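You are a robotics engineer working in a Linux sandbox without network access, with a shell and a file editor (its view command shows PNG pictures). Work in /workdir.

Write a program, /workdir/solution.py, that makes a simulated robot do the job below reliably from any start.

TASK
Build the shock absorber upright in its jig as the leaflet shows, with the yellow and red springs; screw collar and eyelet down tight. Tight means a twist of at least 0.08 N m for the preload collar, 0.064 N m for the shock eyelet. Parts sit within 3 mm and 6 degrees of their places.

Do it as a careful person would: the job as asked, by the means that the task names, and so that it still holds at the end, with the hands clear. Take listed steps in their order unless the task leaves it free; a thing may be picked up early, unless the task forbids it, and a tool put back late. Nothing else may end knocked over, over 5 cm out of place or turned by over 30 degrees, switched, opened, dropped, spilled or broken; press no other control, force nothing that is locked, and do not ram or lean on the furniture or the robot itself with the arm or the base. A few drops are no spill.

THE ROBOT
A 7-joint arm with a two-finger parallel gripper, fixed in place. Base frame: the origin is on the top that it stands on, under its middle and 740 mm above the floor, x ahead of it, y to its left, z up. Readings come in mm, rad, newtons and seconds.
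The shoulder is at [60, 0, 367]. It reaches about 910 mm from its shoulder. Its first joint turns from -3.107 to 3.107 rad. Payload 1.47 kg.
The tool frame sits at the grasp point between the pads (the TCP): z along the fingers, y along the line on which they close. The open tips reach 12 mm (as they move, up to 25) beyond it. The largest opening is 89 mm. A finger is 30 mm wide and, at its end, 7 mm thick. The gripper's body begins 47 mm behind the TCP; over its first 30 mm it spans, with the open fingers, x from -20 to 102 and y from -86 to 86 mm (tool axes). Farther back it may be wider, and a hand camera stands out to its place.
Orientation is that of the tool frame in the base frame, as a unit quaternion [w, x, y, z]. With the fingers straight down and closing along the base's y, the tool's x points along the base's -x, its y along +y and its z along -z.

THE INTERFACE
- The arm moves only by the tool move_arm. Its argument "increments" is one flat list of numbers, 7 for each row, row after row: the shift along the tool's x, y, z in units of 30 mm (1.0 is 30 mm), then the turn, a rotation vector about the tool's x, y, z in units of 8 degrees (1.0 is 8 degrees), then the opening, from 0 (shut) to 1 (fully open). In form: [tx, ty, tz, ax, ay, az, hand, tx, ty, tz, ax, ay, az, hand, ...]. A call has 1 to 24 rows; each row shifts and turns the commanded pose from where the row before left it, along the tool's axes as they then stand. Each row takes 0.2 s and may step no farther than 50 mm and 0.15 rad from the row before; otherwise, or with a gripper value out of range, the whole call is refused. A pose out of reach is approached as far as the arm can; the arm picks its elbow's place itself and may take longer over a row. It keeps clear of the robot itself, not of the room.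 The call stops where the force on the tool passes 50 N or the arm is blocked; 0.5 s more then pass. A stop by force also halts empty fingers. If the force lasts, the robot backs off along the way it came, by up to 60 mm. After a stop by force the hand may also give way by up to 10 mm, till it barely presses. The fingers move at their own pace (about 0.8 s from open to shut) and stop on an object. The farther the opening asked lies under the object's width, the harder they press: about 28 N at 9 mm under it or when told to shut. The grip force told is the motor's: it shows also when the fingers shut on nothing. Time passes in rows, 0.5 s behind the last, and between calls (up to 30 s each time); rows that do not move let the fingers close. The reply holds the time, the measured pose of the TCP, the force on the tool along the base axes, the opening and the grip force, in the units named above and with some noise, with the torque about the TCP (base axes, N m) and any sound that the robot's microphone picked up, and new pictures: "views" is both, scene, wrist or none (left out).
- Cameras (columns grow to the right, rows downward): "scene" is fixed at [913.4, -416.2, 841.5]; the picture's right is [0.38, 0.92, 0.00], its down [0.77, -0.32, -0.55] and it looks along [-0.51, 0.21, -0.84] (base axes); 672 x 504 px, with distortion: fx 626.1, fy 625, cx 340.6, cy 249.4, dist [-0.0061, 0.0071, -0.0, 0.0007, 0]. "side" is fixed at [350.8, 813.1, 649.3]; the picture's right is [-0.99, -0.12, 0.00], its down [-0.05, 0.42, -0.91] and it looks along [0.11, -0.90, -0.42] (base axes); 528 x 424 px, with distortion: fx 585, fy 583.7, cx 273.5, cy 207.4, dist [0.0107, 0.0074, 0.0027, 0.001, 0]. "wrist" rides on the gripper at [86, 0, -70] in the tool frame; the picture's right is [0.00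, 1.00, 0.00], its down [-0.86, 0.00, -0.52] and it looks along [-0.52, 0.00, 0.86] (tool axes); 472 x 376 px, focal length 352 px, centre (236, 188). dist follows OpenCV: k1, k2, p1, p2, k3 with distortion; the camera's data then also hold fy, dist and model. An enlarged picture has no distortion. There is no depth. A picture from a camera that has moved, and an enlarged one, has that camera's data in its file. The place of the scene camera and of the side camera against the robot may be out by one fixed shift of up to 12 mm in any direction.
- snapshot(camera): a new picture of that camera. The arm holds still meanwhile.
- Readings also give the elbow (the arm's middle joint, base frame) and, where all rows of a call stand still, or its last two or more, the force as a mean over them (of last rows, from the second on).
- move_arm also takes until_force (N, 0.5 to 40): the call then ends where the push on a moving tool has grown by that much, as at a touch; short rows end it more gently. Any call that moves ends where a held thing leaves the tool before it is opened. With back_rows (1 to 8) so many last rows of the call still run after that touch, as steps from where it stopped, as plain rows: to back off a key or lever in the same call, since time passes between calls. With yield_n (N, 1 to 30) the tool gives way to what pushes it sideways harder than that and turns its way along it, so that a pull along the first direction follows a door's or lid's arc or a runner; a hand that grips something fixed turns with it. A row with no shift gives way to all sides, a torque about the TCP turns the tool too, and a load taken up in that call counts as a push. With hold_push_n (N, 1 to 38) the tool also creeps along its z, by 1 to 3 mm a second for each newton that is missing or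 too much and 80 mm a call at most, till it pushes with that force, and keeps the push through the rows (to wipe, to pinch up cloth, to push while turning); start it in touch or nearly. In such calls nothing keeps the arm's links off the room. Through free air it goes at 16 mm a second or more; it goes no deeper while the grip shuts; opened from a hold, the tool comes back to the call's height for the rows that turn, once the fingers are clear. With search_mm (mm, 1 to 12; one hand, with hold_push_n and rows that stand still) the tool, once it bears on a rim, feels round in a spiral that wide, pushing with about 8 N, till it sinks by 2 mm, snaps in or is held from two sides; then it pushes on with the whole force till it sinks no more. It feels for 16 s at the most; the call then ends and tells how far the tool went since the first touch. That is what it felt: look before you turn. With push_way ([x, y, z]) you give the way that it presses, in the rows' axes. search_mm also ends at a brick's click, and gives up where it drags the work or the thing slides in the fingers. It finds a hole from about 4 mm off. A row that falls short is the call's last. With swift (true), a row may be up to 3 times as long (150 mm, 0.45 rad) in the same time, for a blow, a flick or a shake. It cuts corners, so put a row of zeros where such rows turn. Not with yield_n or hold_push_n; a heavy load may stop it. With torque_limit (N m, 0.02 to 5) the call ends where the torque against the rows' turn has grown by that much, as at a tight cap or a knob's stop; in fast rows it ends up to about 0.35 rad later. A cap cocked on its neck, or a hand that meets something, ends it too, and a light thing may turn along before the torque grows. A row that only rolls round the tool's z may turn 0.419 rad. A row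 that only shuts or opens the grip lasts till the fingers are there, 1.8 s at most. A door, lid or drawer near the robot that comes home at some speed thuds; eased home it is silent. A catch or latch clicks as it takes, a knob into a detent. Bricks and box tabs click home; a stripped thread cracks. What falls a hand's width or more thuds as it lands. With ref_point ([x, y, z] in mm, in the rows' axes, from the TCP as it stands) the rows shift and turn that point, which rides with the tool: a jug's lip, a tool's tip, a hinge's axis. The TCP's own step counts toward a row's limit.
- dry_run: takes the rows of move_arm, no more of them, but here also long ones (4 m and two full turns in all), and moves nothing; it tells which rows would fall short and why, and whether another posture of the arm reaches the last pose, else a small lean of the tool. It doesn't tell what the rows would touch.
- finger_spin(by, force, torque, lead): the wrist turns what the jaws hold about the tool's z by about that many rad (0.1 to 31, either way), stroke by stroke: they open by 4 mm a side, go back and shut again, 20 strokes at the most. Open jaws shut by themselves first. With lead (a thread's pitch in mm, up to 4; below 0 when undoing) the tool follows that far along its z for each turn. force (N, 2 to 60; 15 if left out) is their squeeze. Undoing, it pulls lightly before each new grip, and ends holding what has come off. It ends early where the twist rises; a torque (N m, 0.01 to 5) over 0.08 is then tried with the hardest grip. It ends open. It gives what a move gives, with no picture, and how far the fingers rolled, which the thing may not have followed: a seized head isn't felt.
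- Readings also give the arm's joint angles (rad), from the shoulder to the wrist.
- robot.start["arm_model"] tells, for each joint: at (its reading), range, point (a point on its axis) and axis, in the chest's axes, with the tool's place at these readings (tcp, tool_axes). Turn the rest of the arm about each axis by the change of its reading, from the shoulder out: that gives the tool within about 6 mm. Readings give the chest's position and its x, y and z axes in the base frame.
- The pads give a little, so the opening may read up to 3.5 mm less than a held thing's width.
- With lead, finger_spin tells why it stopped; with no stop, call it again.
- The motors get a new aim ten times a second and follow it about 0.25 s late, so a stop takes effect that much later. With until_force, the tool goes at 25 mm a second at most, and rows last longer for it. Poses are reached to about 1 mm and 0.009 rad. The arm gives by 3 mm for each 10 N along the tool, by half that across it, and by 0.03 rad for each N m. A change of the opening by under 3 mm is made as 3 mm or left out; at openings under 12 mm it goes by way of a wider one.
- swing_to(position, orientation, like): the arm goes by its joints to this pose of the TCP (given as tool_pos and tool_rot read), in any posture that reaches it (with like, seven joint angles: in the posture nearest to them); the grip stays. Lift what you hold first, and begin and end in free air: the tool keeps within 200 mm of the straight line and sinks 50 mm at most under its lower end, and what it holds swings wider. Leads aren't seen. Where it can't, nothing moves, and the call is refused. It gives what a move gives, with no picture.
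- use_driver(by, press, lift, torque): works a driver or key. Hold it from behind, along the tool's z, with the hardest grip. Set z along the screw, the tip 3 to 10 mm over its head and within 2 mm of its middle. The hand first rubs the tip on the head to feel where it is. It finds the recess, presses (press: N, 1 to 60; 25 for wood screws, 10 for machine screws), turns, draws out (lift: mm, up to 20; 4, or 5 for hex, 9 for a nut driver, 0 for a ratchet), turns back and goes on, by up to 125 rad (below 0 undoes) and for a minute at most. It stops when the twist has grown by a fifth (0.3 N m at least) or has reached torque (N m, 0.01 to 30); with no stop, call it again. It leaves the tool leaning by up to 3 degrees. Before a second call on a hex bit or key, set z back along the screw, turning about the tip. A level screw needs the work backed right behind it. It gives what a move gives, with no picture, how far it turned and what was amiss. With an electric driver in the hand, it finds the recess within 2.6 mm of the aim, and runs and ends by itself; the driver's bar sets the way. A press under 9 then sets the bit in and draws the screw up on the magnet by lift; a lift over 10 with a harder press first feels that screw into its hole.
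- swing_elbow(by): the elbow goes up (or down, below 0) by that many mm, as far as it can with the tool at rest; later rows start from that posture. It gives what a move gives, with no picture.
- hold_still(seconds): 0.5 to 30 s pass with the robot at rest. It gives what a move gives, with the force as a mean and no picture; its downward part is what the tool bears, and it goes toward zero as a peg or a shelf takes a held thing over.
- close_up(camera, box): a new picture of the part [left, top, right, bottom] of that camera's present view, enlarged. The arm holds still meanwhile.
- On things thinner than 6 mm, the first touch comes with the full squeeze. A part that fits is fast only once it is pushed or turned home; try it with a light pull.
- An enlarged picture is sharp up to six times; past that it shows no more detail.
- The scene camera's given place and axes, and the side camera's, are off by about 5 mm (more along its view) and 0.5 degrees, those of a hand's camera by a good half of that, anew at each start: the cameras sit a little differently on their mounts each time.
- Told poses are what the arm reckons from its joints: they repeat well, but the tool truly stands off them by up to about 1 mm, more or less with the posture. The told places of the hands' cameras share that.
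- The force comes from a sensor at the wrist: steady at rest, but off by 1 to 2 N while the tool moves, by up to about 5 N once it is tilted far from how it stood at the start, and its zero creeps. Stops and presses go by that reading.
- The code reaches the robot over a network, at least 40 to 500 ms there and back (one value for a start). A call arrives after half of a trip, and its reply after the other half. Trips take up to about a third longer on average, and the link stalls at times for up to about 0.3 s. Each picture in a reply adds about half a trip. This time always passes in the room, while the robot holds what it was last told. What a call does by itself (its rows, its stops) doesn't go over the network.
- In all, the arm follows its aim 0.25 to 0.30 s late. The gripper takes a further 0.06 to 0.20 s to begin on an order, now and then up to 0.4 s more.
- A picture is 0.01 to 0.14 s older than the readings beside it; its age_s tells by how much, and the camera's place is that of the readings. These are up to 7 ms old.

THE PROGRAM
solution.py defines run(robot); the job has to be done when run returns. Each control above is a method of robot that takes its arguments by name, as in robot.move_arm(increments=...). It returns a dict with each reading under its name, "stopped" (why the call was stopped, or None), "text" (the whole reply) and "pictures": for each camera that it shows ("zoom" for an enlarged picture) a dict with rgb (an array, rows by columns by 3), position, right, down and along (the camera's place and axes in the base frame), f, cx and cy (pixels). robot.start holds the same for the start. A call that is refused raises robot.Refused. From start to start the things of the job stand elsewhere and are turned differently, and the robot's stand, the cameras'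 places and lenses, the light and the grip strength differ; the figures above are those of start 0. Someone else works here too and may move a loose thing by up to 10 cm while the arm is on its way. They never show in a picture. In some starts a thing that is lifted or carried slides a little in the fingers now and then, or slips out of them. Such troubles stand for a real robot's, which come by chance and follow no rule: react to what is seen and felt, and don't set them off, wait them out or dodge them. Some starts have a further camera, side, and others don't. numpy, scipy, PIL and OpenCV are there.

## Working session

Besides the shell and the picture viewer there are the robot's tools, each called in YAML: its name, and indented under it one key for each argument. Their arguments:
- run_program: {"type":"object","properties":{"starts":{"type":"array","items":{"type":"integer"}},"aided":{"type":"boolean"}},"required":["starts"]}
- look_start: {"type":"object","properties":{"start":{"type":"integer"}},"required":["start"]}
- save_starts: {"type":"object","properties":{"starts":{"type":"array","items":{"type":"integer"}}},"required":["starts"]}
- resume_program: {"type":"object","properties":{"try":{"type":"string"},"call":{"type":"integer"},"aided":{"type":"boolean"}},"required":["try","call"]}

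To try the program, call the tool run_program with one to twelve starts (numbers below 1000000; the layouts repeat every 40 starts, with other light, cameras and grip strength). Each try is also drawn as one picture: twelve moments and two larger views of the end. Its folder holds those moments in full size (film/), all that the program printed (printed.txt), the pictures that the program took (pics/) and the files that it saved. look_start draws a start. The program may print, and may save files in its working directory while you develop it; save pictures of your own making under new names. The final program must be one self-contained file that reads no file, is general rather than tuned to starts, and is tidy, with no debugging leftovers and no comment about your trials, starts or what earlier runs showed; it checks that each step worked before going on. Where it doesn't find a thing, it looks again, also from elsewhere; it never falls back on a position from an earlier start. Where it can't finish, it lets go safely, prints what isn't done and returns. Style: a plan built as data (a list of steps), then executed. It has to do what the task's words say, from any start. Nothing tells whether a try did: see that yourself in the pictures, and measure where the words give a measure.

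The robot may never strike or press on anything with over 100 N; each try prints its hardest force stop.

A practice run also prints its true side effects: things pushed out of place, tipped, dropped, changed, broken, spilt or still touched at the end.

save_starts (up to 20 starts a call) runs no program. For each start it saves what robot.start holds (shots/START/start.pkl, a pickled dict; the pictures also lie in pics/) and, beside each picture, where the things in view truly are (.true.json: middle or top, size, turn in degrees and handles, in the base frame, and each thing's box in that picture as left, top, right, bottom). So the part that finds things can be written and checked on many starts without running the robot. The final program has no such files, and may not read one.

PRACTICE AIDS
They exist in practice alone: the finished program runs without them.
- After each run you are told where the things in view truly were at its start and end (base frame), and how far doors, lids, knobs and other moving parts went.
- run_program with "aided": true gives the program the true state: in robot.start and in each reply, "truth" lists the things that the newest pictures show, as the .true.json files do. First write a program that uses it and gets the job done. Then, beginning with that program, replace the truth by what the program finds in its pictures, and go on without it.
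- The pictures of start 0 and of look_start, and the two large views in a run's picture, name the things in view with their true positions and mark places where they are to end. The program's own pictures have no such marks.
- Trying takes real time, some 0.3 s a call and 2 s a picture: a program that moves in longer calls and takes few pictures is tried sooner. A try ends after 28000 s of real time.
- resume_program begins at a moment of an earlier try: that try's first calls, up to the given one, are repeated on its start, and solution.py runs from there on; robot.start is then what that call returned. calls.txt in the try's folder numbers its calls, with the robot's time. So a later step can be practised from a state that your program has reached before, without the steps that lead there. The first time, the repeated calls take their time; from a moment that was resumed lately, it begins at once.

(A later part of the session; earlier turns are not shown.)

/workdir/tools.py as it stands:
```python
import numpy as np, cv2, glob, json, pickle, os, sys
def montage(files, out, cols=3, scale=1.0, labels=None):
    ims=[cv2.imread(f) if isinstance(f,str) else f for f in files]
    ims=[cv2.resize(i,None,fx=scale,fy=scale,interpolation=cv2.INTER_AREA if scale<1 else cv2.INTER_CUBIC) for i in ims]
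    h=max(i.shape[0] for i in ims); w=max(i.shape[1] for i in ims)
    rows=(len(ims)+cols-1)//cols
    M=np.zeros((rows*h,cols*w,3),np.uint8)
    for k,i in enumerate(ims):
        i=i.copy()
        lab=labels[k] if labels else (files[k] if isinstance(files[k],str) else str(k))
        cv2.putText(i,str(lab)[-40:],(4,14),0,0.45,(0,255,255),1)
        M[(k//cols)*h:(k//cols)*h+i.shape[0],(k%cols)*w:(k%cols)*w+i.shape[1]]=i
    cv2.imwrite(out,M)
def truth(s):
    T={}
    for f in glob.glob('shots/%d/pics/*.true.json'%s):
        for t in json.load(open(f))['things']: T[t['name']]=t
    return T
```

```bash
cd /workdir; cat > base.py <<'EOF'
import numpy as np, cv2, pickle, time
from scipy.spatial.transform import Rotation as Rot

def unit(v):
    v=np.asarray(v,float); return v/np.linalg.norm(v)
def q2R(q): return Rot.from_quat([q[1],q[2],q[3],q[0]]).as_matrix()
def R2q(R):
    x,y,z,w=Rot.from_matrix(R).as_quat(); return [w,x,y,z]
def frame(z,x):
    z=unit(z); x=np.asarray(x,float); x=unit(x-z*(x@z)); return np.column_stack([x,np.cross(z,x),z])
def rv(v): return Rot.from_rotvec(v).as_matrix()
CAM_P=np.array([86.,0,-70]); CAM_A=unit([-0.5157,0,0.8568])
class Arm:
    def __init__(s,robot):
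        s.r=robot; s.last=robot.start; s.hand=s.last['grip_width']/89.
        s.hand=min(1,s.hand)
        s.p=np.array(s.last['tool_pos']); s.R=q2R(s.last['tool_rot'])
    def upd(s,o):
        s.last=o; s.p=np.array(o['tool_pos']); s.R=q2R(o['tool_rot']); return o
    def rows(s,p,R,hand=None,step=45,ang=0.14,p0=None,R0=None):
        p0=s.p if p0 is None else p0; R0=s.R if R0 is None else R0
        hand=s.hand if hand is None else hand
        d=np.asarray(p)-p0; w=Rot.from_matrix(R0.T@R).as_rotvec()
        n=int(max(1,np.ceil(np.linalg.norm(d)/step),np.ceil(np.linalg.norm(w)/ang)))
        out=[];Rc=R0
        for i in range(n):
            out.append(list(Rc.T@d/n/30)+list(w/n/np.radians(8))+[hand]); Rc=Rc@rv(w/n)
        return out
    def send(s,rows,**kw):
        for i in range(0,len(rows),24):
            o=s.upd(s.r.move_arm(increments=[float(v) for r in rows[i:i+24] for v in r],**kw))
            s.hand=rows[i:i+24][-1][6]
            if o['stopped']: print('stopped',o['stopped']); break
        return o
    def go(s,p,R=None,hand=None,step=45,ang=0.14,**kw):
        R=s.R if R is None else R
        return s.send(s.rows(p,R,hand,step,ang),**kw)
    def look_pose(s,target,R,dist):
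        return np.asarray(target)-R@(CAM_P+CAM_A*dist)
def down(az):
    return frame([0,0,-1],[-np.cos(az),-np.sin(az),0])
def save(name,pic):
    cv2.imwrite(name+'.png',pic['rgb'][:,:,::-1])
    pickle.dump(pic,open(name+'.pkl','wb'))
EOF
cat base.py > solution.py; cat >> solution.py <<'EOF'
def run(robot):
    a=Arm(robot)
    T={t['name']:t for t in robot.start['truth']['things']} if isinstance(robot.start['truth'],dict) else {t['name']:t for t in robot.start['truth']}
    print(T)
    for i,b in enumerate([[1770-1344,35,1344+672-1344,310]]):
        o=robot.close_up(camera='scene',box=[400,20,672,320]); save('leaf%d'%i,o['pictures']['zoom'])
    L=np.array(T['shock leaflet']['centre'])
    # leaflet
    R=rv([np.radians(-20),0,0])@down(-np.pi/2)
    for dx in (-90,90):
        p=a.look_pose(L+[dx,0,0],R,300)
        print(p)
        a.go([p[0],p[1],max(p[2],260)],R)
        o=robot.close_up(camera='wrist',box=[60,0,412,280]); save('leafw%d'%dx,o['pictures']['zoom'])
    for n in ['shock jig','shock body','preload collar','short spring','spring coupler','long red spring','spring cup','shock eyelet']:
        c=np.array(T[n]['centre'])
        R=down(0)
        p=a.look_pose(c,R,230)
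        a.go(p,R)
        o=robot.snapshot(camera='wrist'); save('w_'+n.replace(' ','_'),o['pictures']['wrist'])
        h=150 if n=='shock body' else 90 if n=='shock jig' else 60
        o=robot.close_up(camera='wrist',box=[236-h,188-h,236+h,188+h]); save('z_'+n.replace(' ','_'),o['pictures']['zoom'])
        print(n,{k:v for k,v in o['pictures']['zoom'].items() if k!='rgb'},o['pictures']['zoom']['rgb'].shape)
    print(o['text'])
EOF
```

```text
(no output)
```

run_program:
  starts: [5]
  aided: true

```text
start 5: the program ran to its end; ended at 38 s after 29 calls; force stops 0; side effects: none; picture: runs/003_start5/film.png
truly, at the start (base frame, mm): shock body middle [578.0, 186.0, 26.0], turned -90.0 degrees; short spring middle [608.0, -30.0, 26.0], turned 171.0 degrees; spring coupler middle [535.0, 121.0, 15.0], turned 131.0 degrees; long red spring middle [199.0, 145.0, 43.0], turned -45.0 degrees; spring cup middle [487.0, -38.0, 15.0], turned 153.0 degrees; preload collar middle [230.0, 210.0, 15.0], turned -158.0 degrees; shock eyelet middle [343.0, 252.0, 14.0], turned 65.0 degrees; shock leaflet middle [376.0, -229.0, 133.0], turned 171.0 degrees; shock jig middle [400.0, 75.0, 28.0], turned 180.0 degrees; shock kit board middle [400.0, 110.0, 12.0], turned 180.0 degrees; long green spring middle [190.0, 50.0, 43.0], turned 180.0 degrees
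truly, at the end (base frame, mm): shock body middle [578.0, 186.0, 26.0], turned -90.0 degrees; short spring middle [608.0, -30.0, 26.0], turned 171.0 degrees; spring coupler middle [535.0, 121.0, 15.0], turned 131.0 degrees; long red spring middle [199.0, 145.0, 43.0], turned -45.0 degrees; spring cup middle [487.0, -38.0, 15.0], turned 153.0 degrees; preload collar middle [230.0, 210.0, 15.0], turned -158.0 degrees; shock eyelet middle [343.0, 252.0, 14.0], turned 65.0 degrees; shock kit board middle [400.0, 110.0, 12.0], turned 180.0 degrees; shock jig middle [400.0, 75.0, 28.0], turned 180.0 degrees; long green spring middle [190.0, 50.0, 43.0], turned 180.0 degrees
kit board', 'centre': [400.0, 110.0, 12.0], 'size': [560.0, 300.0, 24.0], 'yaw': 180.0, 'tilt': 0, 'foot_top_z': [0.0, 24.0]}, 'long green spring': {'name': 'long green spring', 'centre': [190.0, 50.0, 43.0], 'size': [36.0, 36.0, 70.0], 'yaw': 180.0, 'tilt': 0, 'foot_top_z': [8.0, 78.0]}}
[ 286.         -100.46842294  285.25493085]
[ 466.         -100.46842294  285.25493085]
shock jig {'position': array([282.3,  76.2, 226. ]), 'right': array([ 0.0045,  1.    , -0.001 ]), 'down': array([ 0.8558, -0.0033,  0.5175]), 'along': array([ 0.5175, -0.0031, -0.8558]), 'f': 734.4, 'cx': 236.0, 'cy': 188.0, 'age_s': 0.038} (376, 472, 3)
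shock body {'position': array([458.5, 185.8, 225. ]), 'right': array([0.0042, 1.    , 0.003 ]), 'down': array([ 0.8538, -0.0051,  0.5205]), 'along': array([ 5.205e-01,  3.000e-04, -8.538e-01]), 'f': 440.6, 'cx': 236.0, 'cy': 188.0, 'age_s': 0.027} (376, 472, 3)
preload collar {'position': array([195.7, 202.8, 213.8]), 'right': array([-3.8e-03,  1.0e+00, -4.0e-04]), 'down': array([0.8531, 0.0034, 0.5217]), 'along': array([ 0.5217,  0.0016, -0.8531]), 'f': 1101.6, 'cx': 236.0, 'cy': 188.0, 'age_s': 0.038} (376, 472, 3)
short spring {'position': array([489.3, -28.5, 222.9]), 'right': array([0.0043, 1.    , 0.0016]), 'down': array([ 0.857 , -0.0045,  0.5153]), 'along': array([ 5.153e-01, -8.000e-04, -8.570e-01]), 'f': 1101.6, 'cx': 236.0, 'cy': 188.0, 'age_s': 0.021} (376, 472, 3)
spring coupler {'position': array([415.5, 119. , 213.2]), 'right': array([-7.e-03,  1.e+00,  7.e-04]), 'down': array([0.8542, 0.0056, 0.5198]), 'along': array([ 0.5198,  0.0043, -0.8542]), 'f': 1101.6, 'cx': 236.0, 'cy': 188.0, 'age_s': 0.035} (376, 472, 3)
long red spring {'position': array([190.7, 137.5, 231.5]), 'right': array([0.0012, 1.    , 0.0036]), 'down': array([ 0.855 , -0.0028,  0.5186]), 'along': array([ 0.5186,  0.0024, -0.855 ]), 'f': 1101.6, 'cx': 236.0, 'cy': 188.0, 'age_s': 0.024} (376, 472, 3)
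spring cup {'position': array([367.9, -37.7, 212.3]), 'right': array([0.0011, 1.    , 0.0026]), 'down': array([ 0.8563, -0.0022,  0.5164]), 'along': array([ 0.5164,  0.0017, -0.8563]), 'f': 1101.6, 'cx': 236.0, 'cy': 188.0, 'age_s': 0.043} (376, 472, 3)
shock eyelet {'position': array([223.3, 252.1, 210.7]), 'right': array([ 1.4e-03,  1.0e+00, -7.0e-04]), 'down': array([ 0.854 , -0.0009,  0.5203]), 'along': array([ 0.5203, -0.0013, -0.854 ]), 'f': 1101.6, 'cx': 236.0, 'cy': 188.0, 'age_s': 0.044} (376, 472, 3)
3.13 times; it has an f, cx and cy of its own
```

```bash
cd /workdir; ls runs/003_start5 runs/003_start5/*/ | head -80; tail -20 runs/003_start5/printed.txt | cut -c1-400; cat runs/003_start5/calls.txt | head -8 | cut -c1-250
```

```text
runs/003_start5:
calls.txt
film
film.png
leaf0.pkl
leaf0.png
leafw-90.pkl
leafw-90.png
leafw90.pkl
leafw90.png
pics
printed.txt
solution.py
w_long_red_spring.pkl
w_long_red_spring.png
w_preload_collar.pkl
w_preload_collar.png
w_shock_body.pkl
w_shock_body.png
w_shock_eyelet.pkl
w_shock_eyelet.png
w_shock_jig.pkl
w_shock_jig.png
w_short_spring.pkl
w_short_spring.png
w_spring_coupler.pkl
w_spring_coupler.png
w_spring_cup.pkl
w_spring_cup.png
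z_long_red_spring.pkl
z_long_red_spring.png
z_preload_collar.pkl
z_preload_collar.png
z_shock_body.pkl
z_shock_body.png
z_shock_eyelet.pkl
z_shock_eyelet.png
z_shock_jig.pkl
z_shock_jig.png
z_short_spring.pkl
z_short_spring.png
z_spring_coupler.pkl
z_spring_coupler.png
z_spring_cup.pkl
z_spring_cup.png

runs/003_start5/film/:
00_0s.png
01_5s.png
02_5s.png
03_12s.png
04_12s.png
05_20s.png
06_20s.png
07_28s.png
08_28s.png
09_37s.png
10_37s.png
11_38s.png

runs/003_start5/pics/:
000_scene.json
000_scene.png
000_side.json
000_side.png
000_wrist.json
000_wrist.png
001_zoom.json
001_zoom.png
003_zoom.json
003_zoom.png
006_zoom.json
006_zoom.png
008_wrist.json
008_wrist.png
009_zoom.json
009_zoom.png
012_wrist.json
012_wrist.png
013_zoom.json
{'shock body': {'name': 'shock body', 'centre': [578.0, 186.0, 26.0], 'size': [30.0, 30.0, 176.0], 'yaw': -90.0, 'tilt': 90, 'foot_top_z': [9.0, 42.0]}, 'short spring': {'name': 'short spring', 'centre': [608.0, -30.0, 26.0], 'size': [36.0, 36.0, 35.0], 'yaw': 171.0, 'tilt': 0, 'foot_top_z': [8.0, 43.0]}, 'spring coupler': {'name': 'spring coupler', 'centre': [535.0, 121.0, 15.0], 'size': [38.0, 3
[ 286.         -100.46842294  285.25493085]
[ 466.         -100.46842294  285.25493085]
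shock jig {'position': array([282.3,  76.2, 226. ]), 'right': array([ 0.0045,  1.    , -0.001 ]), 'down': array([ 0.8558, -0.0033,  0.5175]), 'along': array([ 0.5175, -0.0031, -0.8558]), 'f': 734.4, 'cx': 236.0, 'cy': 188.0, 'age_s': 0.038} (376, 472, 3)
shock body {'position': array([458.5, 185.8, 225. ]), 'right': array([0.0042, 1.    , 0.003 ]), 'down': array([ 0.8538, -0.0051,  0.5205]), 'along': array([ 5.205e-01,  3.000e-04, -8.538e-01]), 'f': 440.6, 'cx': 236.0, 'cy': 188.0, 'age_s': 0.027} (376, 472, 3)
preload collar {'position': array([195.7, 202.8, 213.8]), 'right': array([-3.8e-03,  1.0e+00, -4.0e-04]), 'down': array([0.8531, 0.0034, 0.5217]), 'along': array([ 0.5217,  0.0016, -0.8531]), 'f': 1101.6, 'cx': 236.0, 'cy': 188.0, 'age_s': 0.038} (376, 472, 3)
short spring {'position': array([489.3, -28.5, 222.9]), 'right': array([0.0043, 1.    , 0.0016]), 'down': array([ 0.857 , -0.0045,  0.5153]), 'along': array([ 5.153e-01, -8.000e-04, -8.570e-01]), 'f': 1101.6, 'cx': 236.0, 'cy': 188.0, 'age_s': 0.021} (376, 472, 3)
spring coupler {'position': array([415.5, 119. , 213.2]), 'right': array([-7.e-03,  1.e+00,  7.e-04]), 'down': array([0.8542, 0.0056, 0.5198]), 'along': array([ 0.5198,  0.0043, -0.8542]), 'f': 1101.6, 'cx': 236.0, 'cy': 188.0, 'age_s': 0.035} (376, 472, 3)
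long red spring {'position': array([190.7, 137.5, 231.5]), 'right': array([0.0012, 1.    , 0.0036]), 'down': array([ 0.855 , -0.0028,  0.5186]), 'along': array([ 0.5186,  0.0024, -0.855 ]), 'f': 1101.6, 'cx': 236.0, 'cy': 188.0, 'age_s': 0.024} (376, 472, 3)
spring cup {'position': array([367.9, -37.7, 212.3]), 'right': array([0.0011, 1.    , 0.0026]), 'down': array([ 0.8563, -0.0022,  0.5164]), 'along': array([ 0.5164,  0.0017, -0.8563]), 'f': 1101.6, 'cx': 236.0, 'cy': 188.0, 'age_s': 0.043} (376, 472, 3)
shock eyelet {'position': array([223.3, 252.1, 210.7]), 'right': array([ 1.4e-03,  1.0e+00, -7.0e-04]), 'down': array([ 0.854 , -0.0009,  0.5203]), 'along': array([ 0.5203, -0.0013, -0.854 ]), 'f': 1101.6, 'cx': 236.0, 'cy': 188.0, 'age_s': 0.044} (376, 472, 3)
3.13 times; it has an f, cx and cy of its own
1 0.2 s close_up
2 3.4 s move_arm
3 3.8 s close_up
4 5.2 s move_arm
5 5.5 s close_up
6 8.5 s move_arm
7 8.8 s snapshot
8 9.4 s close_up
```

```bash
cd /workdir; python3 -c "
from tools import *
d='runs/003_start5/'
montage([d+'leaf0.png',d+'leafw-90.png',d+'leafw90.png'],'tmp/m0.png',cols=2,scale=1.5)
montage(sorted(glob.glob(d+'z_*.png')),'tmp/m1.png',cols=3,scale=1.25)
"
```

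```text
(no output)
```

View /workdir/tmp/m0.png

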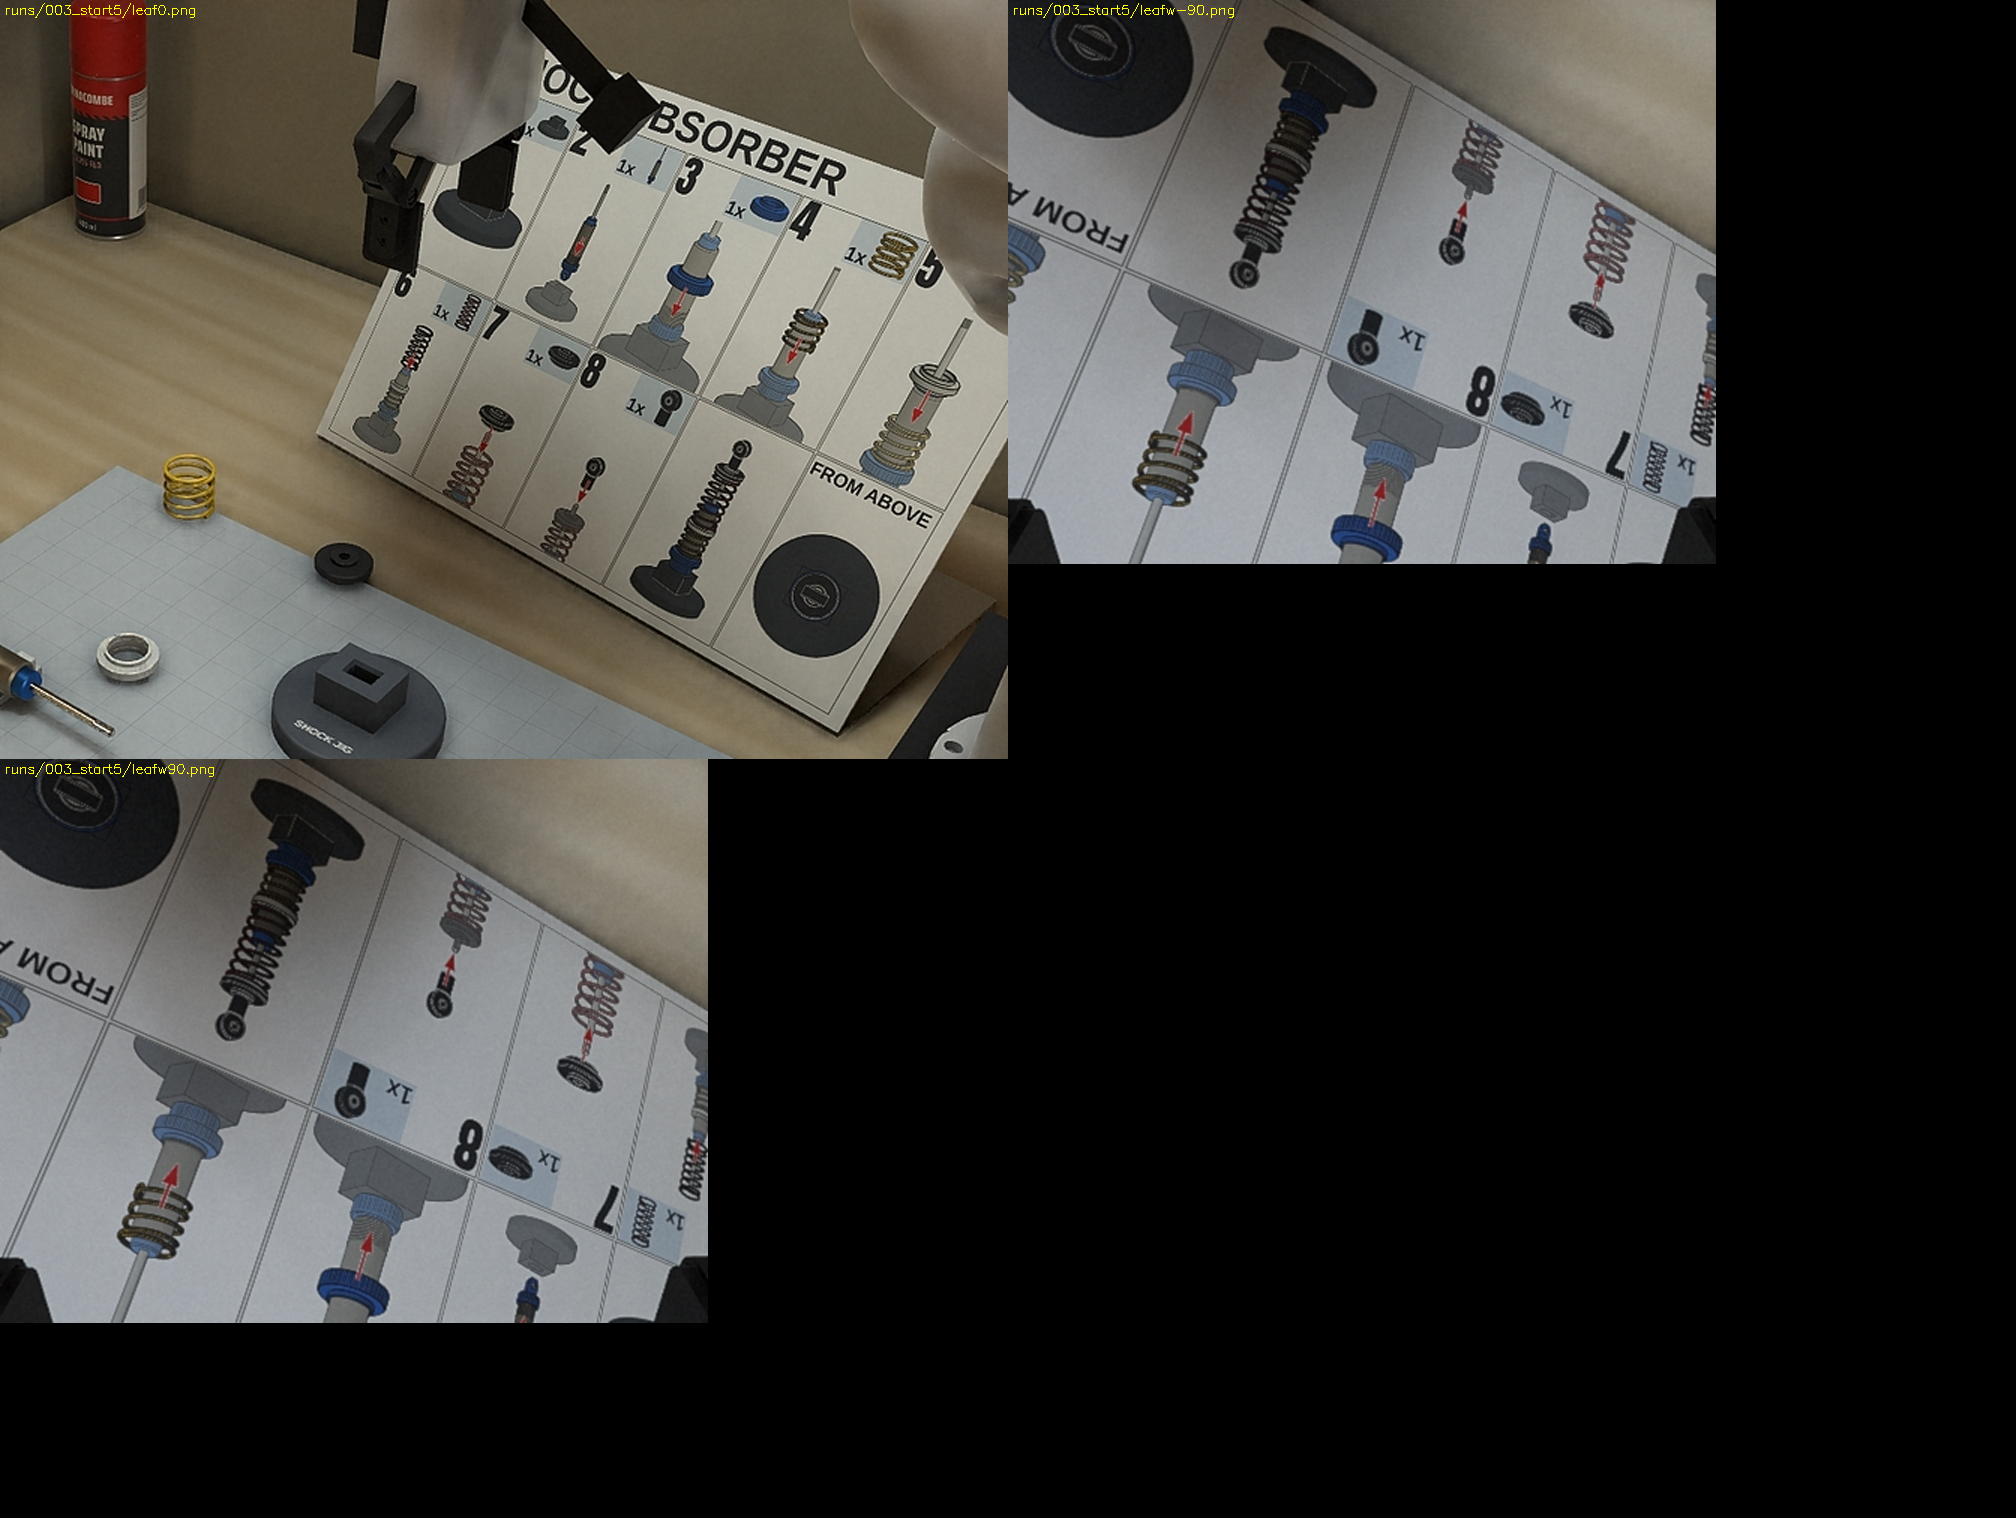

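View /workdir/tmp/m1.png

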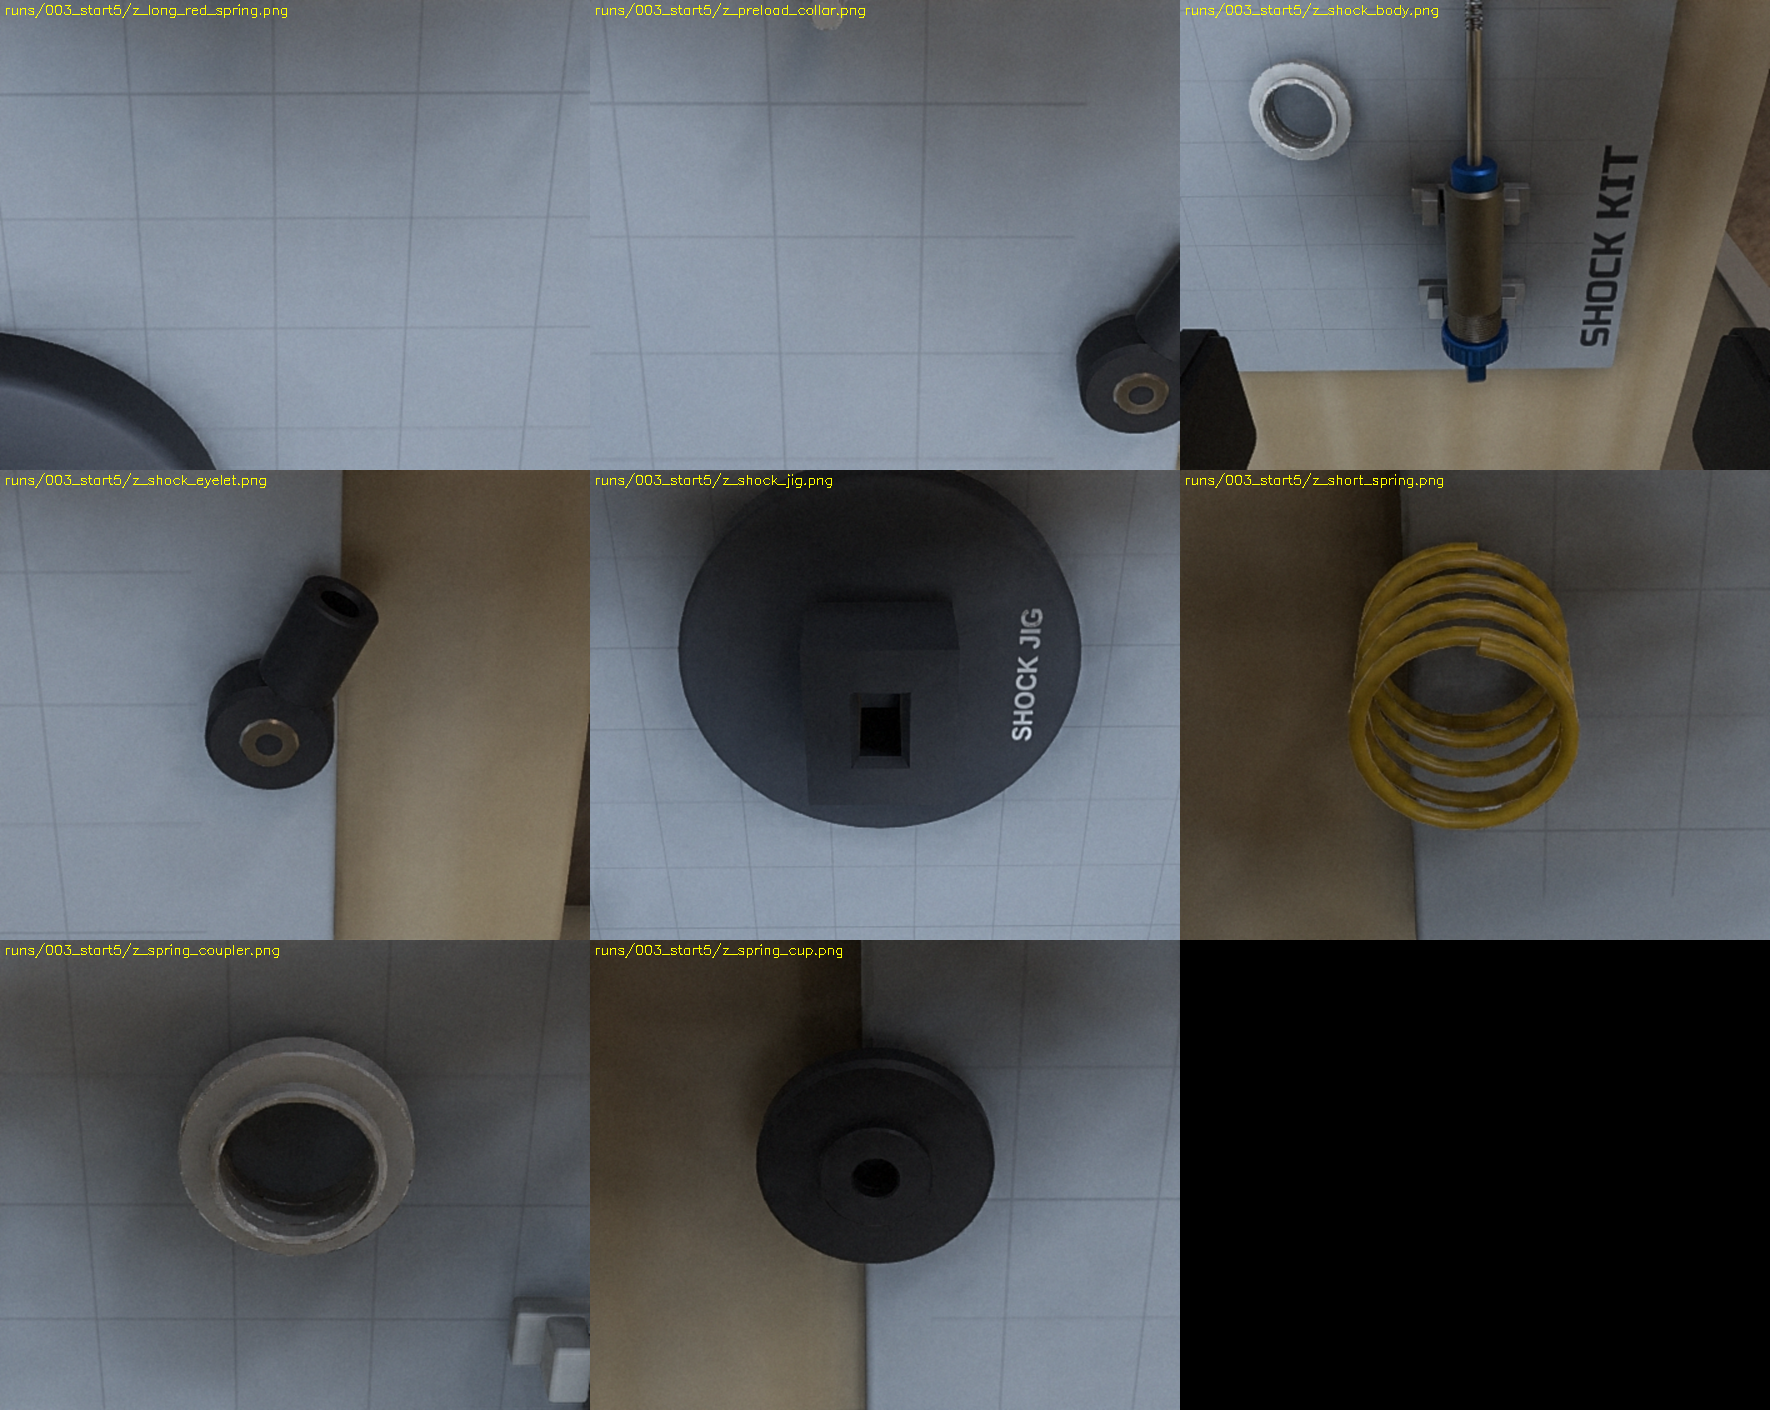

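```bash
cd /workdir; python3 -c "
from tools import *
for s in range(40):
    if not os.path.exists('shots/%d'%s): continue
    d=pickle.load(open('shots/%d/start.pkl'%s,'rb'))
    T=truth(s)
    L=T.get('shock leaflet'); B=T['shock body']
    print(s,d['arm_model']['point'][0],d['chest position'],d['tool_pos'],d['joint angles'][:3],list(d['pictures']),np.round(d['pictures']['scene']['position']),round(d['pictures']['scene']['f']),d['pictures']['wrist']['f'], (np.array(L['centre'])-B['centre'],L['size'],L['yaw'],L['tilt']) if L else '')
" | cut -c1-260
python3 -c "
from tools import *
montage(['shots/%d/pics/000_scene.png'%i for i in (20,26,27,32,34,36)],'tmp/m0.png')
"
```

```text
0 [60.0, 0.0, 0.0] [-0.2, -0.1, 366.8] [460.0, -50.5, 268.6] [-1.667, -0.913, 1.307] ['scene', 'wrist', 'side'] [ 913. -416.  842.] 626 351.6 
1 [60.0, 0.0, 0.0] [-0.1, 0.1, 367.0] [273.1, 380.8, 268.2] [0.951, -0.038, 0.108] ['scene', 'wrist', 'side'] [  68. -272.  672.] 589 351.6 
2 [60.0, 0.0, 0.0] [0.1, -0.1, 367.1] [291.0, -363.8, 283.4] [-1.045, -0.077, 0.04] ['scene', 'wrist', 'side'] [ 216.  530. 1030.] 676 351.6 (array([-389., -125.,  107.]), [420.0, 193.0, 265.0], 139.0, 0)
3 [60.0, 0.0, 0.0] [-0.0, 0.1, 367.2] [460.3, 48.5, 285.2] [1.491, -0.599, -1.232] ['scene', 'wrist', 'side'] [-72. 378. 837.] 586 351.6 (array([-162., -389.,  107.]), [420.0, 193.0, 265.0], -177.0, 0)
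4 [60.0, 0.0, 0.0] [0.1, -0.0, 366.9] [380.5, 337.8, 314.9] [0.709, -0.002, 0.103] ['scene', 'wrist', 'side'] [-132.  289.  632.] 569 351.6 
5 [60.0, 0.0, 0.0] [0.1, 0.1, 367.0] [459.5, -57.0, 261.7] [-1.693, -0.93, 1.325] ['scene', 'wrist', 'side'] [ 36. 703. 674.] 657 351.6 (array([-202., -415.,  107.]), [420.0, 193.0, 265.0], 171.0, 0)
6 [60.0, 0.0, 0.0] [0.1, 0.1, 367.1] [402.2, 351.4, 345.6] [0.677, 0.058, 0.124] ['scene', 'wrist', 'side'] [1022.  626.  687.] 676 351.6 
7 [60.0, 0.0, 0.0] [0.0, -0.0, 366.9] [345.0, 284.9, 262.1] [0.686, -0.134, 0.098] ['scene', 'wrist', 'side'] [937. 402. 856.] 657 351.6 
8 [60.0, 0.0, 0.0] [0.0, -0.1, 367.0] [400.4, 231.8, 357.7] [0.805, -0.215, -0.192] ['scene', 'wrist', 'side'] [931. 636. 826.] 590 351.6 
9 [60.0, 0.0, 0.0] [0.0, -0.1, 366.9] [418.8, 161.8, 351.9] [1.258, -0.377, -0.738] ['scene', 'wrist', 'side'] [979. 465. 863.] 604 351.6 
10 [60.0, 0.0, 0.0] [-0.1, 0.1, 367.0] [321.9, 413.1, 292.4] [0.913, 0.099, 0.096] ['scene', 'wrist', 'side'] [996. 664. 728.] 601 351.6 
11 [60.0, 0.0, 0.0] [-0.0, -0.0, 367.0] [345.0, 116.4, 322.6] [0.963, -0.644, -0.496] ['scene', 'wrist', 'side'] [-128.  852.  889.] 676 351.6 
12 [60.0, 0.0, 0.0] [-0.0, 0.0, 367.0] [379.6, 95.5, 360.5] [1.271, -0.728, -0.766] ['scene', 'wrist', 'side'] [-332.  882.  849.] 676 351.6 (array([ -96., -408.,  107.]), [420.0, 193.0, 265.0], 177.0, 0)
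13 [60.0, 0.0, 0.0] [0.1, 0.0, 366.9] [208.7, 310.4, 275.8] [1.004, -0.367, 0.117] ['scene', 'wrist', 'side'] [897. 428. 841.] 595 351.6 
14 [60.0, 0.0, 0.0] [0.0, 0.0, 366.9] [442.5, 99.8, 356.9] [1.588, -0.691, -1.065] ['scene', 'wrist', 'side'] [-336.  814.  746.] 676 351.6 (array([-253., -393.,  107.]), [420.0, 193.0, 265.0], 166.0, 0)
15 [60.0, 0.0, 0.0] [0.0, 0.1, 367.0] [375.5, 251.5, 251.0] [0.634, -0.115, 0.038] ['scene', 'wrist', 'side'] [920. 398. 830.] 660 351.6 
16 [60.0, 0.0, 0.0] [-0.1, -0.1, 367.0] [280.0, 316.4, 271.2] [0.845, -0.213, 0.113] ['scene', 'wrist', 'side'] [903. 648. 860.] 535 351.6 
17 [60.0, 0.0, 0.0] [0.1, -0.1, 367.3] [280.8, -290.0, 333.9] [-1.023, -0.36, 0.093] ['scene', 'wrist', 'side'] [278. 354. 771.] 618 351.6 (array([-451., -134.,  107.]), [420.0, 193.0, 265.0], 146.0, 0)
18 [60.0, 0.0, 0.0] [0.2, 0.0, 367.0] [520.0, -121.7, 254.8] [1.063, 0.826, -1.571] ['scene', 'wrist', 'side'] [-24. 514. 717.] 654 351.6 (array([-244., -390.,  107.]), [420.0, 193.0, 265.0], -178.0, 0)
20 [60.0, 0.0, 0.0] [0.0, -0.0, 367.1] [416.0, 142.4, 294.6] [1.333, -0.407, -0.887] ['scene', 'wrist', 'side'] [851. 597. 799.] 644 351.6 (array([-223., -403.,  107.]), [420.0, 193.0, 265.0], 179.0, 0)
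21 [60.0, 0.0, 0.0] [-0.1, 0.1, 366.9] [497.6, -5.9, 346.5] [1.681, -0.963, -1.229] ['scene', 'wrist', 'side'] [866. 453. 865.] 629 351.6 (array([-272., -386.,  107.]), [420.0, 193.0, 265.0], -170.0, 0)
22 [60.0, 0.0, 0.0] [-0.0, -0.0, 366.8] [289.4, 330.2, 304.1] [0.85, -0.202, 0.108] ['scene', 'wrist', 'side'] [-491.  671.  776.] 676 351.6 
23 [60.0, 0.0, 0.0] [0.1, -0.0, 366.9] [270.5, 258.2, 276.7] [0.757, -0.41, 0.124] ['scene', 'wrist', 'side'] [905. 559. 809.] 630 351.6 
24 [60.0, 0.0, 0.0] [0.1, -0.0, 367.1] [498.6, -23.3, 324.5] [-1.6, 0.724, 1.829] ['scene', 'wrist', 'side'] [-43. 432. 848.] 605 351.6 (array([-204., -412.,  107.]), [420.0, 193.0, 265.0], 171.0, 0)
25 [60.0, 0.0, 0.0] [-0.1, -0.0, 366.9] [369.1, 318.7, 318.0] [0.696, -0.073, 0.103] ['scene', 'wrist', 'side'] [860. 472. 864.] 629 351.6 
26 [60.0, 0.0, 0.0] [0.0, -0.2, 367.0] [326.7, 289.8, 320.2] [0.717, -0.244, 0.103] ['scene', 'wrist', 'side'] [-284.  958.  807.] 576 351.6 (array([407., -87., 107.]), [420.0, 193.0, 265.0], -85.0, 0)
27 [60.0, 0.0, 0.0] [0.0, 0.1, 367.2] [426.6, 321.5, 313.1] [0.606, 0.073, 0.117] ['scene', 'wrist', 'side'] [964. 568. 819.] 648 351.6 
28 [60.0, 0.0, 0.0] [0.2, -0.2, 366.9] [465.8, 261.1, 320.8] [0.412, 0.051, 0.162] ['scene', 'wrist', 'side'] [-60. 336. 766.] 574 351.6 
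29 [60.0, 0.0, 0.0] [-0.0, 0.0, 366.8] [453.2, -174.6, 320.2] [-0.834, -0.131, 0.401] ['scene', 'wrist', 'side'] [-81. 306. 803.] 604 351.6 (array([ -78., -393.,  107.]), [420.0, 193.0, 265.0], 178.0, 0)
30 [60.0, 0.0, 0.0] [-0.0, 0.1, 367.1] [450.5, -105.9, 325.3] [-1.812, -0.937, 1.185] ['scene', 'wrist', 'side'] [-191.  496.  651.] 634 351.6 (array([-170., -369.,  107.]), [420.0, 193.0, 265.0], 178.0, 0)
31 [60.0, 0.0, 0.0] [-0.2, 0.2, 367.0] [262.4, 443.5, 258.9] [1.031, 0.136, 0.113] ['scene', 'wrist', 'side'] [958. 655. 812.] 561 351.6 
32 [60.0, 0.0, 0.0] [-0.1, 0.1, 367.0] [502.4, -179.9, 265.7] [-0.288, 0.096, -0.099] ['scene', 'wrist', 'side'] [-63. 416. 773.] 654 351.6 (array([ -51., -382.,  107.]), [420.0, 193.0, 265.0], -176.0, 0)
33 [60.0, 0.0, 0.0] [0.2, -0.2, 366.9] [252.9, 452.4, 319.2] [1.07, 0.082, 0.101] ['scene', 'wrist', 'side'] [-178.  656.  621.] 665 351.6 
34 [60.0, 0.0, 0.0] [0.1, -0.0, 367.0] [453.4, -94.4, 330.4] [-1.784, -0.941, 1.175] ['scene', 'wrist', 'side'] [841. 678. 789.] 651 351.6 (array([-182., -400.,  107.]), [420.0, 193.0, 265.0], -165.0, 0)
35 [60.0, 0.0, 0.0] [-0.1, -0.0, 367.1] [400.3, 294.0, 262.2] [0.586, 0.014, 0.126] ['scene', 'wrist', 'side'] [-431.  545.  882.] 676 351.6 (array([-141., -382.,  107.]), [420.0, 193.0, 265.0], -180.0, 0)
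36 [60.0, 0.0, 0.0] [-0.0, -0.1, 367.1] [446.2, -202.2, 310.2] [-0.595, -0.094, 0.11] ['scene', 'wrist', 'side'] [-356.  762.  926.] 676 351.6 (array([-144., -411.,  107.]), [420.0, 193.0, 265.0], -177.0, 0)
37 [60.0, 0.0, 0.0] [0.1, -0.0, 367.0] [353.8, 364.9, 262.2] [0.789, 0.072, 0.106] ['scene', 'wrist', 'side'] [956. 756. 588.] 676 351.6 
38 [60.0, 0.0, 0.0] [-0.1, -0.0, 366.9] [435.6, 308.2, 306.1] [0.532, 0.075, 0.161] ['scene', 'wrist', 'side'] [-74. 647. 622.] 607 351.6 
```

View /workdir/tmp/m0.png

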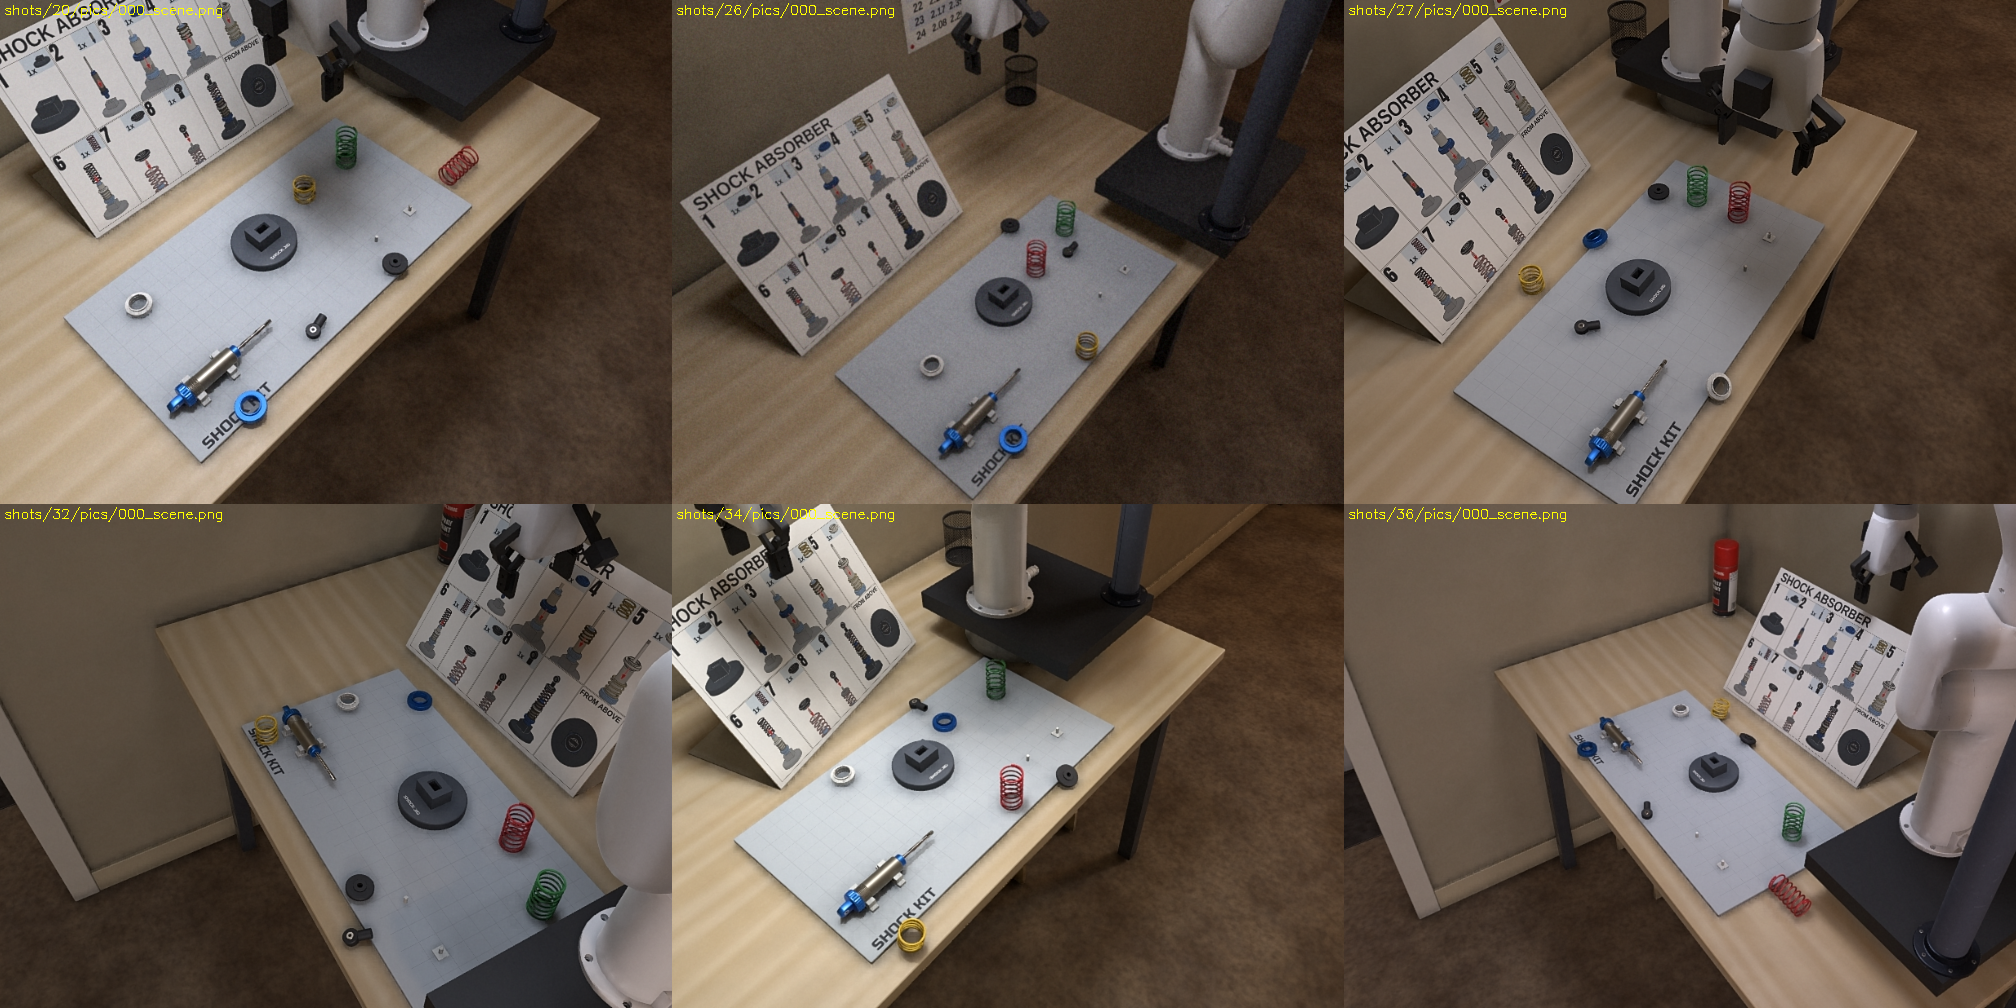

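```bash
cd /workdir; cat >> base.py <<'EOF'
def truth_of(o):
    t=o['truth']; t=t['things'] if isinstance(t,dict) else t
    return {x['name']:x for x in t}
def project(pic,P):
    d=np.atleast_2d(P)-pic['position']; z=d@pic['along']
    return np.stack([pic['cx']+pic['f']*(d@pic['right'])/z,pic['cy']+pic.get('fy',pic['f'])*(d@pic['down'])/z],-1)
def zoom(robot,cam,pic,P,half_mm,name):
    u,v=project(pic,P)[0]; z=(np.asarray(P)-pic['position'])@pic['along']; h=half_mm*pic['f']/z
    H,W=pic['rgb'].shape[:2]
    o=robot.close_up(camera=cam,box=[float(max(0,u-h*W/H)),float(max(0,v-h)),float(min(W,u+h*W/H)),float(min(H,v+h))])
    z=o['pictures']['zoom']; z['tool_pos']=o['tool_pos']; z['tool_rot']=o['tool_rot']; z['grip']=o['grip_width']
    save(name,z); return o
def brief(o): return 'p %s F %s T %s w %.1f g %.1f stop %s'%(o['tool_pos'],o['contact_force'],o['wrist_torque'],o['grip_width'],o['gripper_force'],o['stopped'])
EOF
cat base.py > solution.py; cat >> solution.py <<'EOF'
def run(robot):
    a=Arm(robot)
    T=truth_of(robot.start)
    S=robot.start['pictures']['side']
    print({k:v for k,v in S.items() if k!='rgb'})
    Rs=frame(S['down'],S['along'])
    def show(d=330):
        return S['position']+S['along']*d
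    def swing(p,R):
        o=a.upd(robot.swing_to(position=[float(v) for v in p],orientation=R2q(R))); print(brief(o),o['joint angles']); a.go(p,R)
    swing(show(480),Rs)
    for h in (1,0.75,0.5,0.25,0):
        a.send([[0]*6+[h]]*2); zoom(robot,'side',S,a.p-a.R[:,2]*30,70,'g_x%d'%(h*100))
    a.send([[0]*6+[0.5]]*2)
    zoom(robot,'side',S,a.p-a.R[:,2]*100,150,'g_X')
    a.go(a.p,Rs@rv([0,0,np.pi/2]))
    zoom(robot,'side',S,a.p-a.R[:,2]*100,150,'g_Y')
    zoom(robot,'side',S,a.p-a.R[:,2]*30+a.R[:,0]*40,70,'g_y')
    for n,z in [('preload collar',33),('spring coupler',33),('spring cup',34),('short spring',48),('long red spring',80),('shock eyelet',35),('shock body',38)]:
        c=np.array(T[n]['centre']); R=down(np.pi*0.75)
        if n=='shock eyelet': R=down(np.radians(T[n]['yaw']+90))
        if n=='shock body': R=down(np.pi); c=c+[30,0,0]
        swing([c[0],c[1],250],R)
        a.go([c[0],c[1],z+60],R,hand=0.7); a.go([c[0],c[1],z],R,until_force=8)
        a.send([[0]*6+[0]]*2); print(n,brief(a.last))
        a.go([c[0],c[1],250],R)
        o=robot.snapshot(camera='wrist'); zoom(robot,'wrist',o['pictures']['wrist'],a.p+a.R[:,2]*15,45,'h_'+n.replace(' ','_'))
        swing(show(),Rs if n not in('shock eyelet','shock body') else frame(S['down'],S['right']))
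        if n=='shock body':
            for k,dx in enumerate((-45,30,90)): zoom(robot,'side',S,a.p+a.R[:,2]*12+a.R[:,0]*dx,35,'s_body%d'%k)
            zoom(robot,'side',S,a.p+a.R[:,2]*12+a.R[:,0]*30,85,'s_bodyall')
            a.go(a.p,rv(S['right']*np.radians(60))@a.R)
            zoom(robot,'side',S,a.p+a.R[:,2]*12+a.R[:,0]*-45,35,'s_body_tilt')
        else:
            zoom(robot,'side',S,a.p+a.R[:,2]*(z-c[2]),45 if 'red' in n else 26,'s_'+n.replace(' ','_'))
            a.go(a.p,rv(S['right']*np.radians(-50))@a.R)
            zoom(robot,'side',S,a.p+a.R[:,2]*(z-c[2]),45 if 'red' in n else 26,'u_'+n.replace(' ','_'))
        swing([c[0],c[1],250],R)
        a.go([c[0],c[1],z+20],R); a.go([c[0],c[1],z],R,until_force=5)
        a.send([[0]*6+[0.7]]*2); a.go([c[0],c[1],250],R)
EOF
```

```text
(no output)
```

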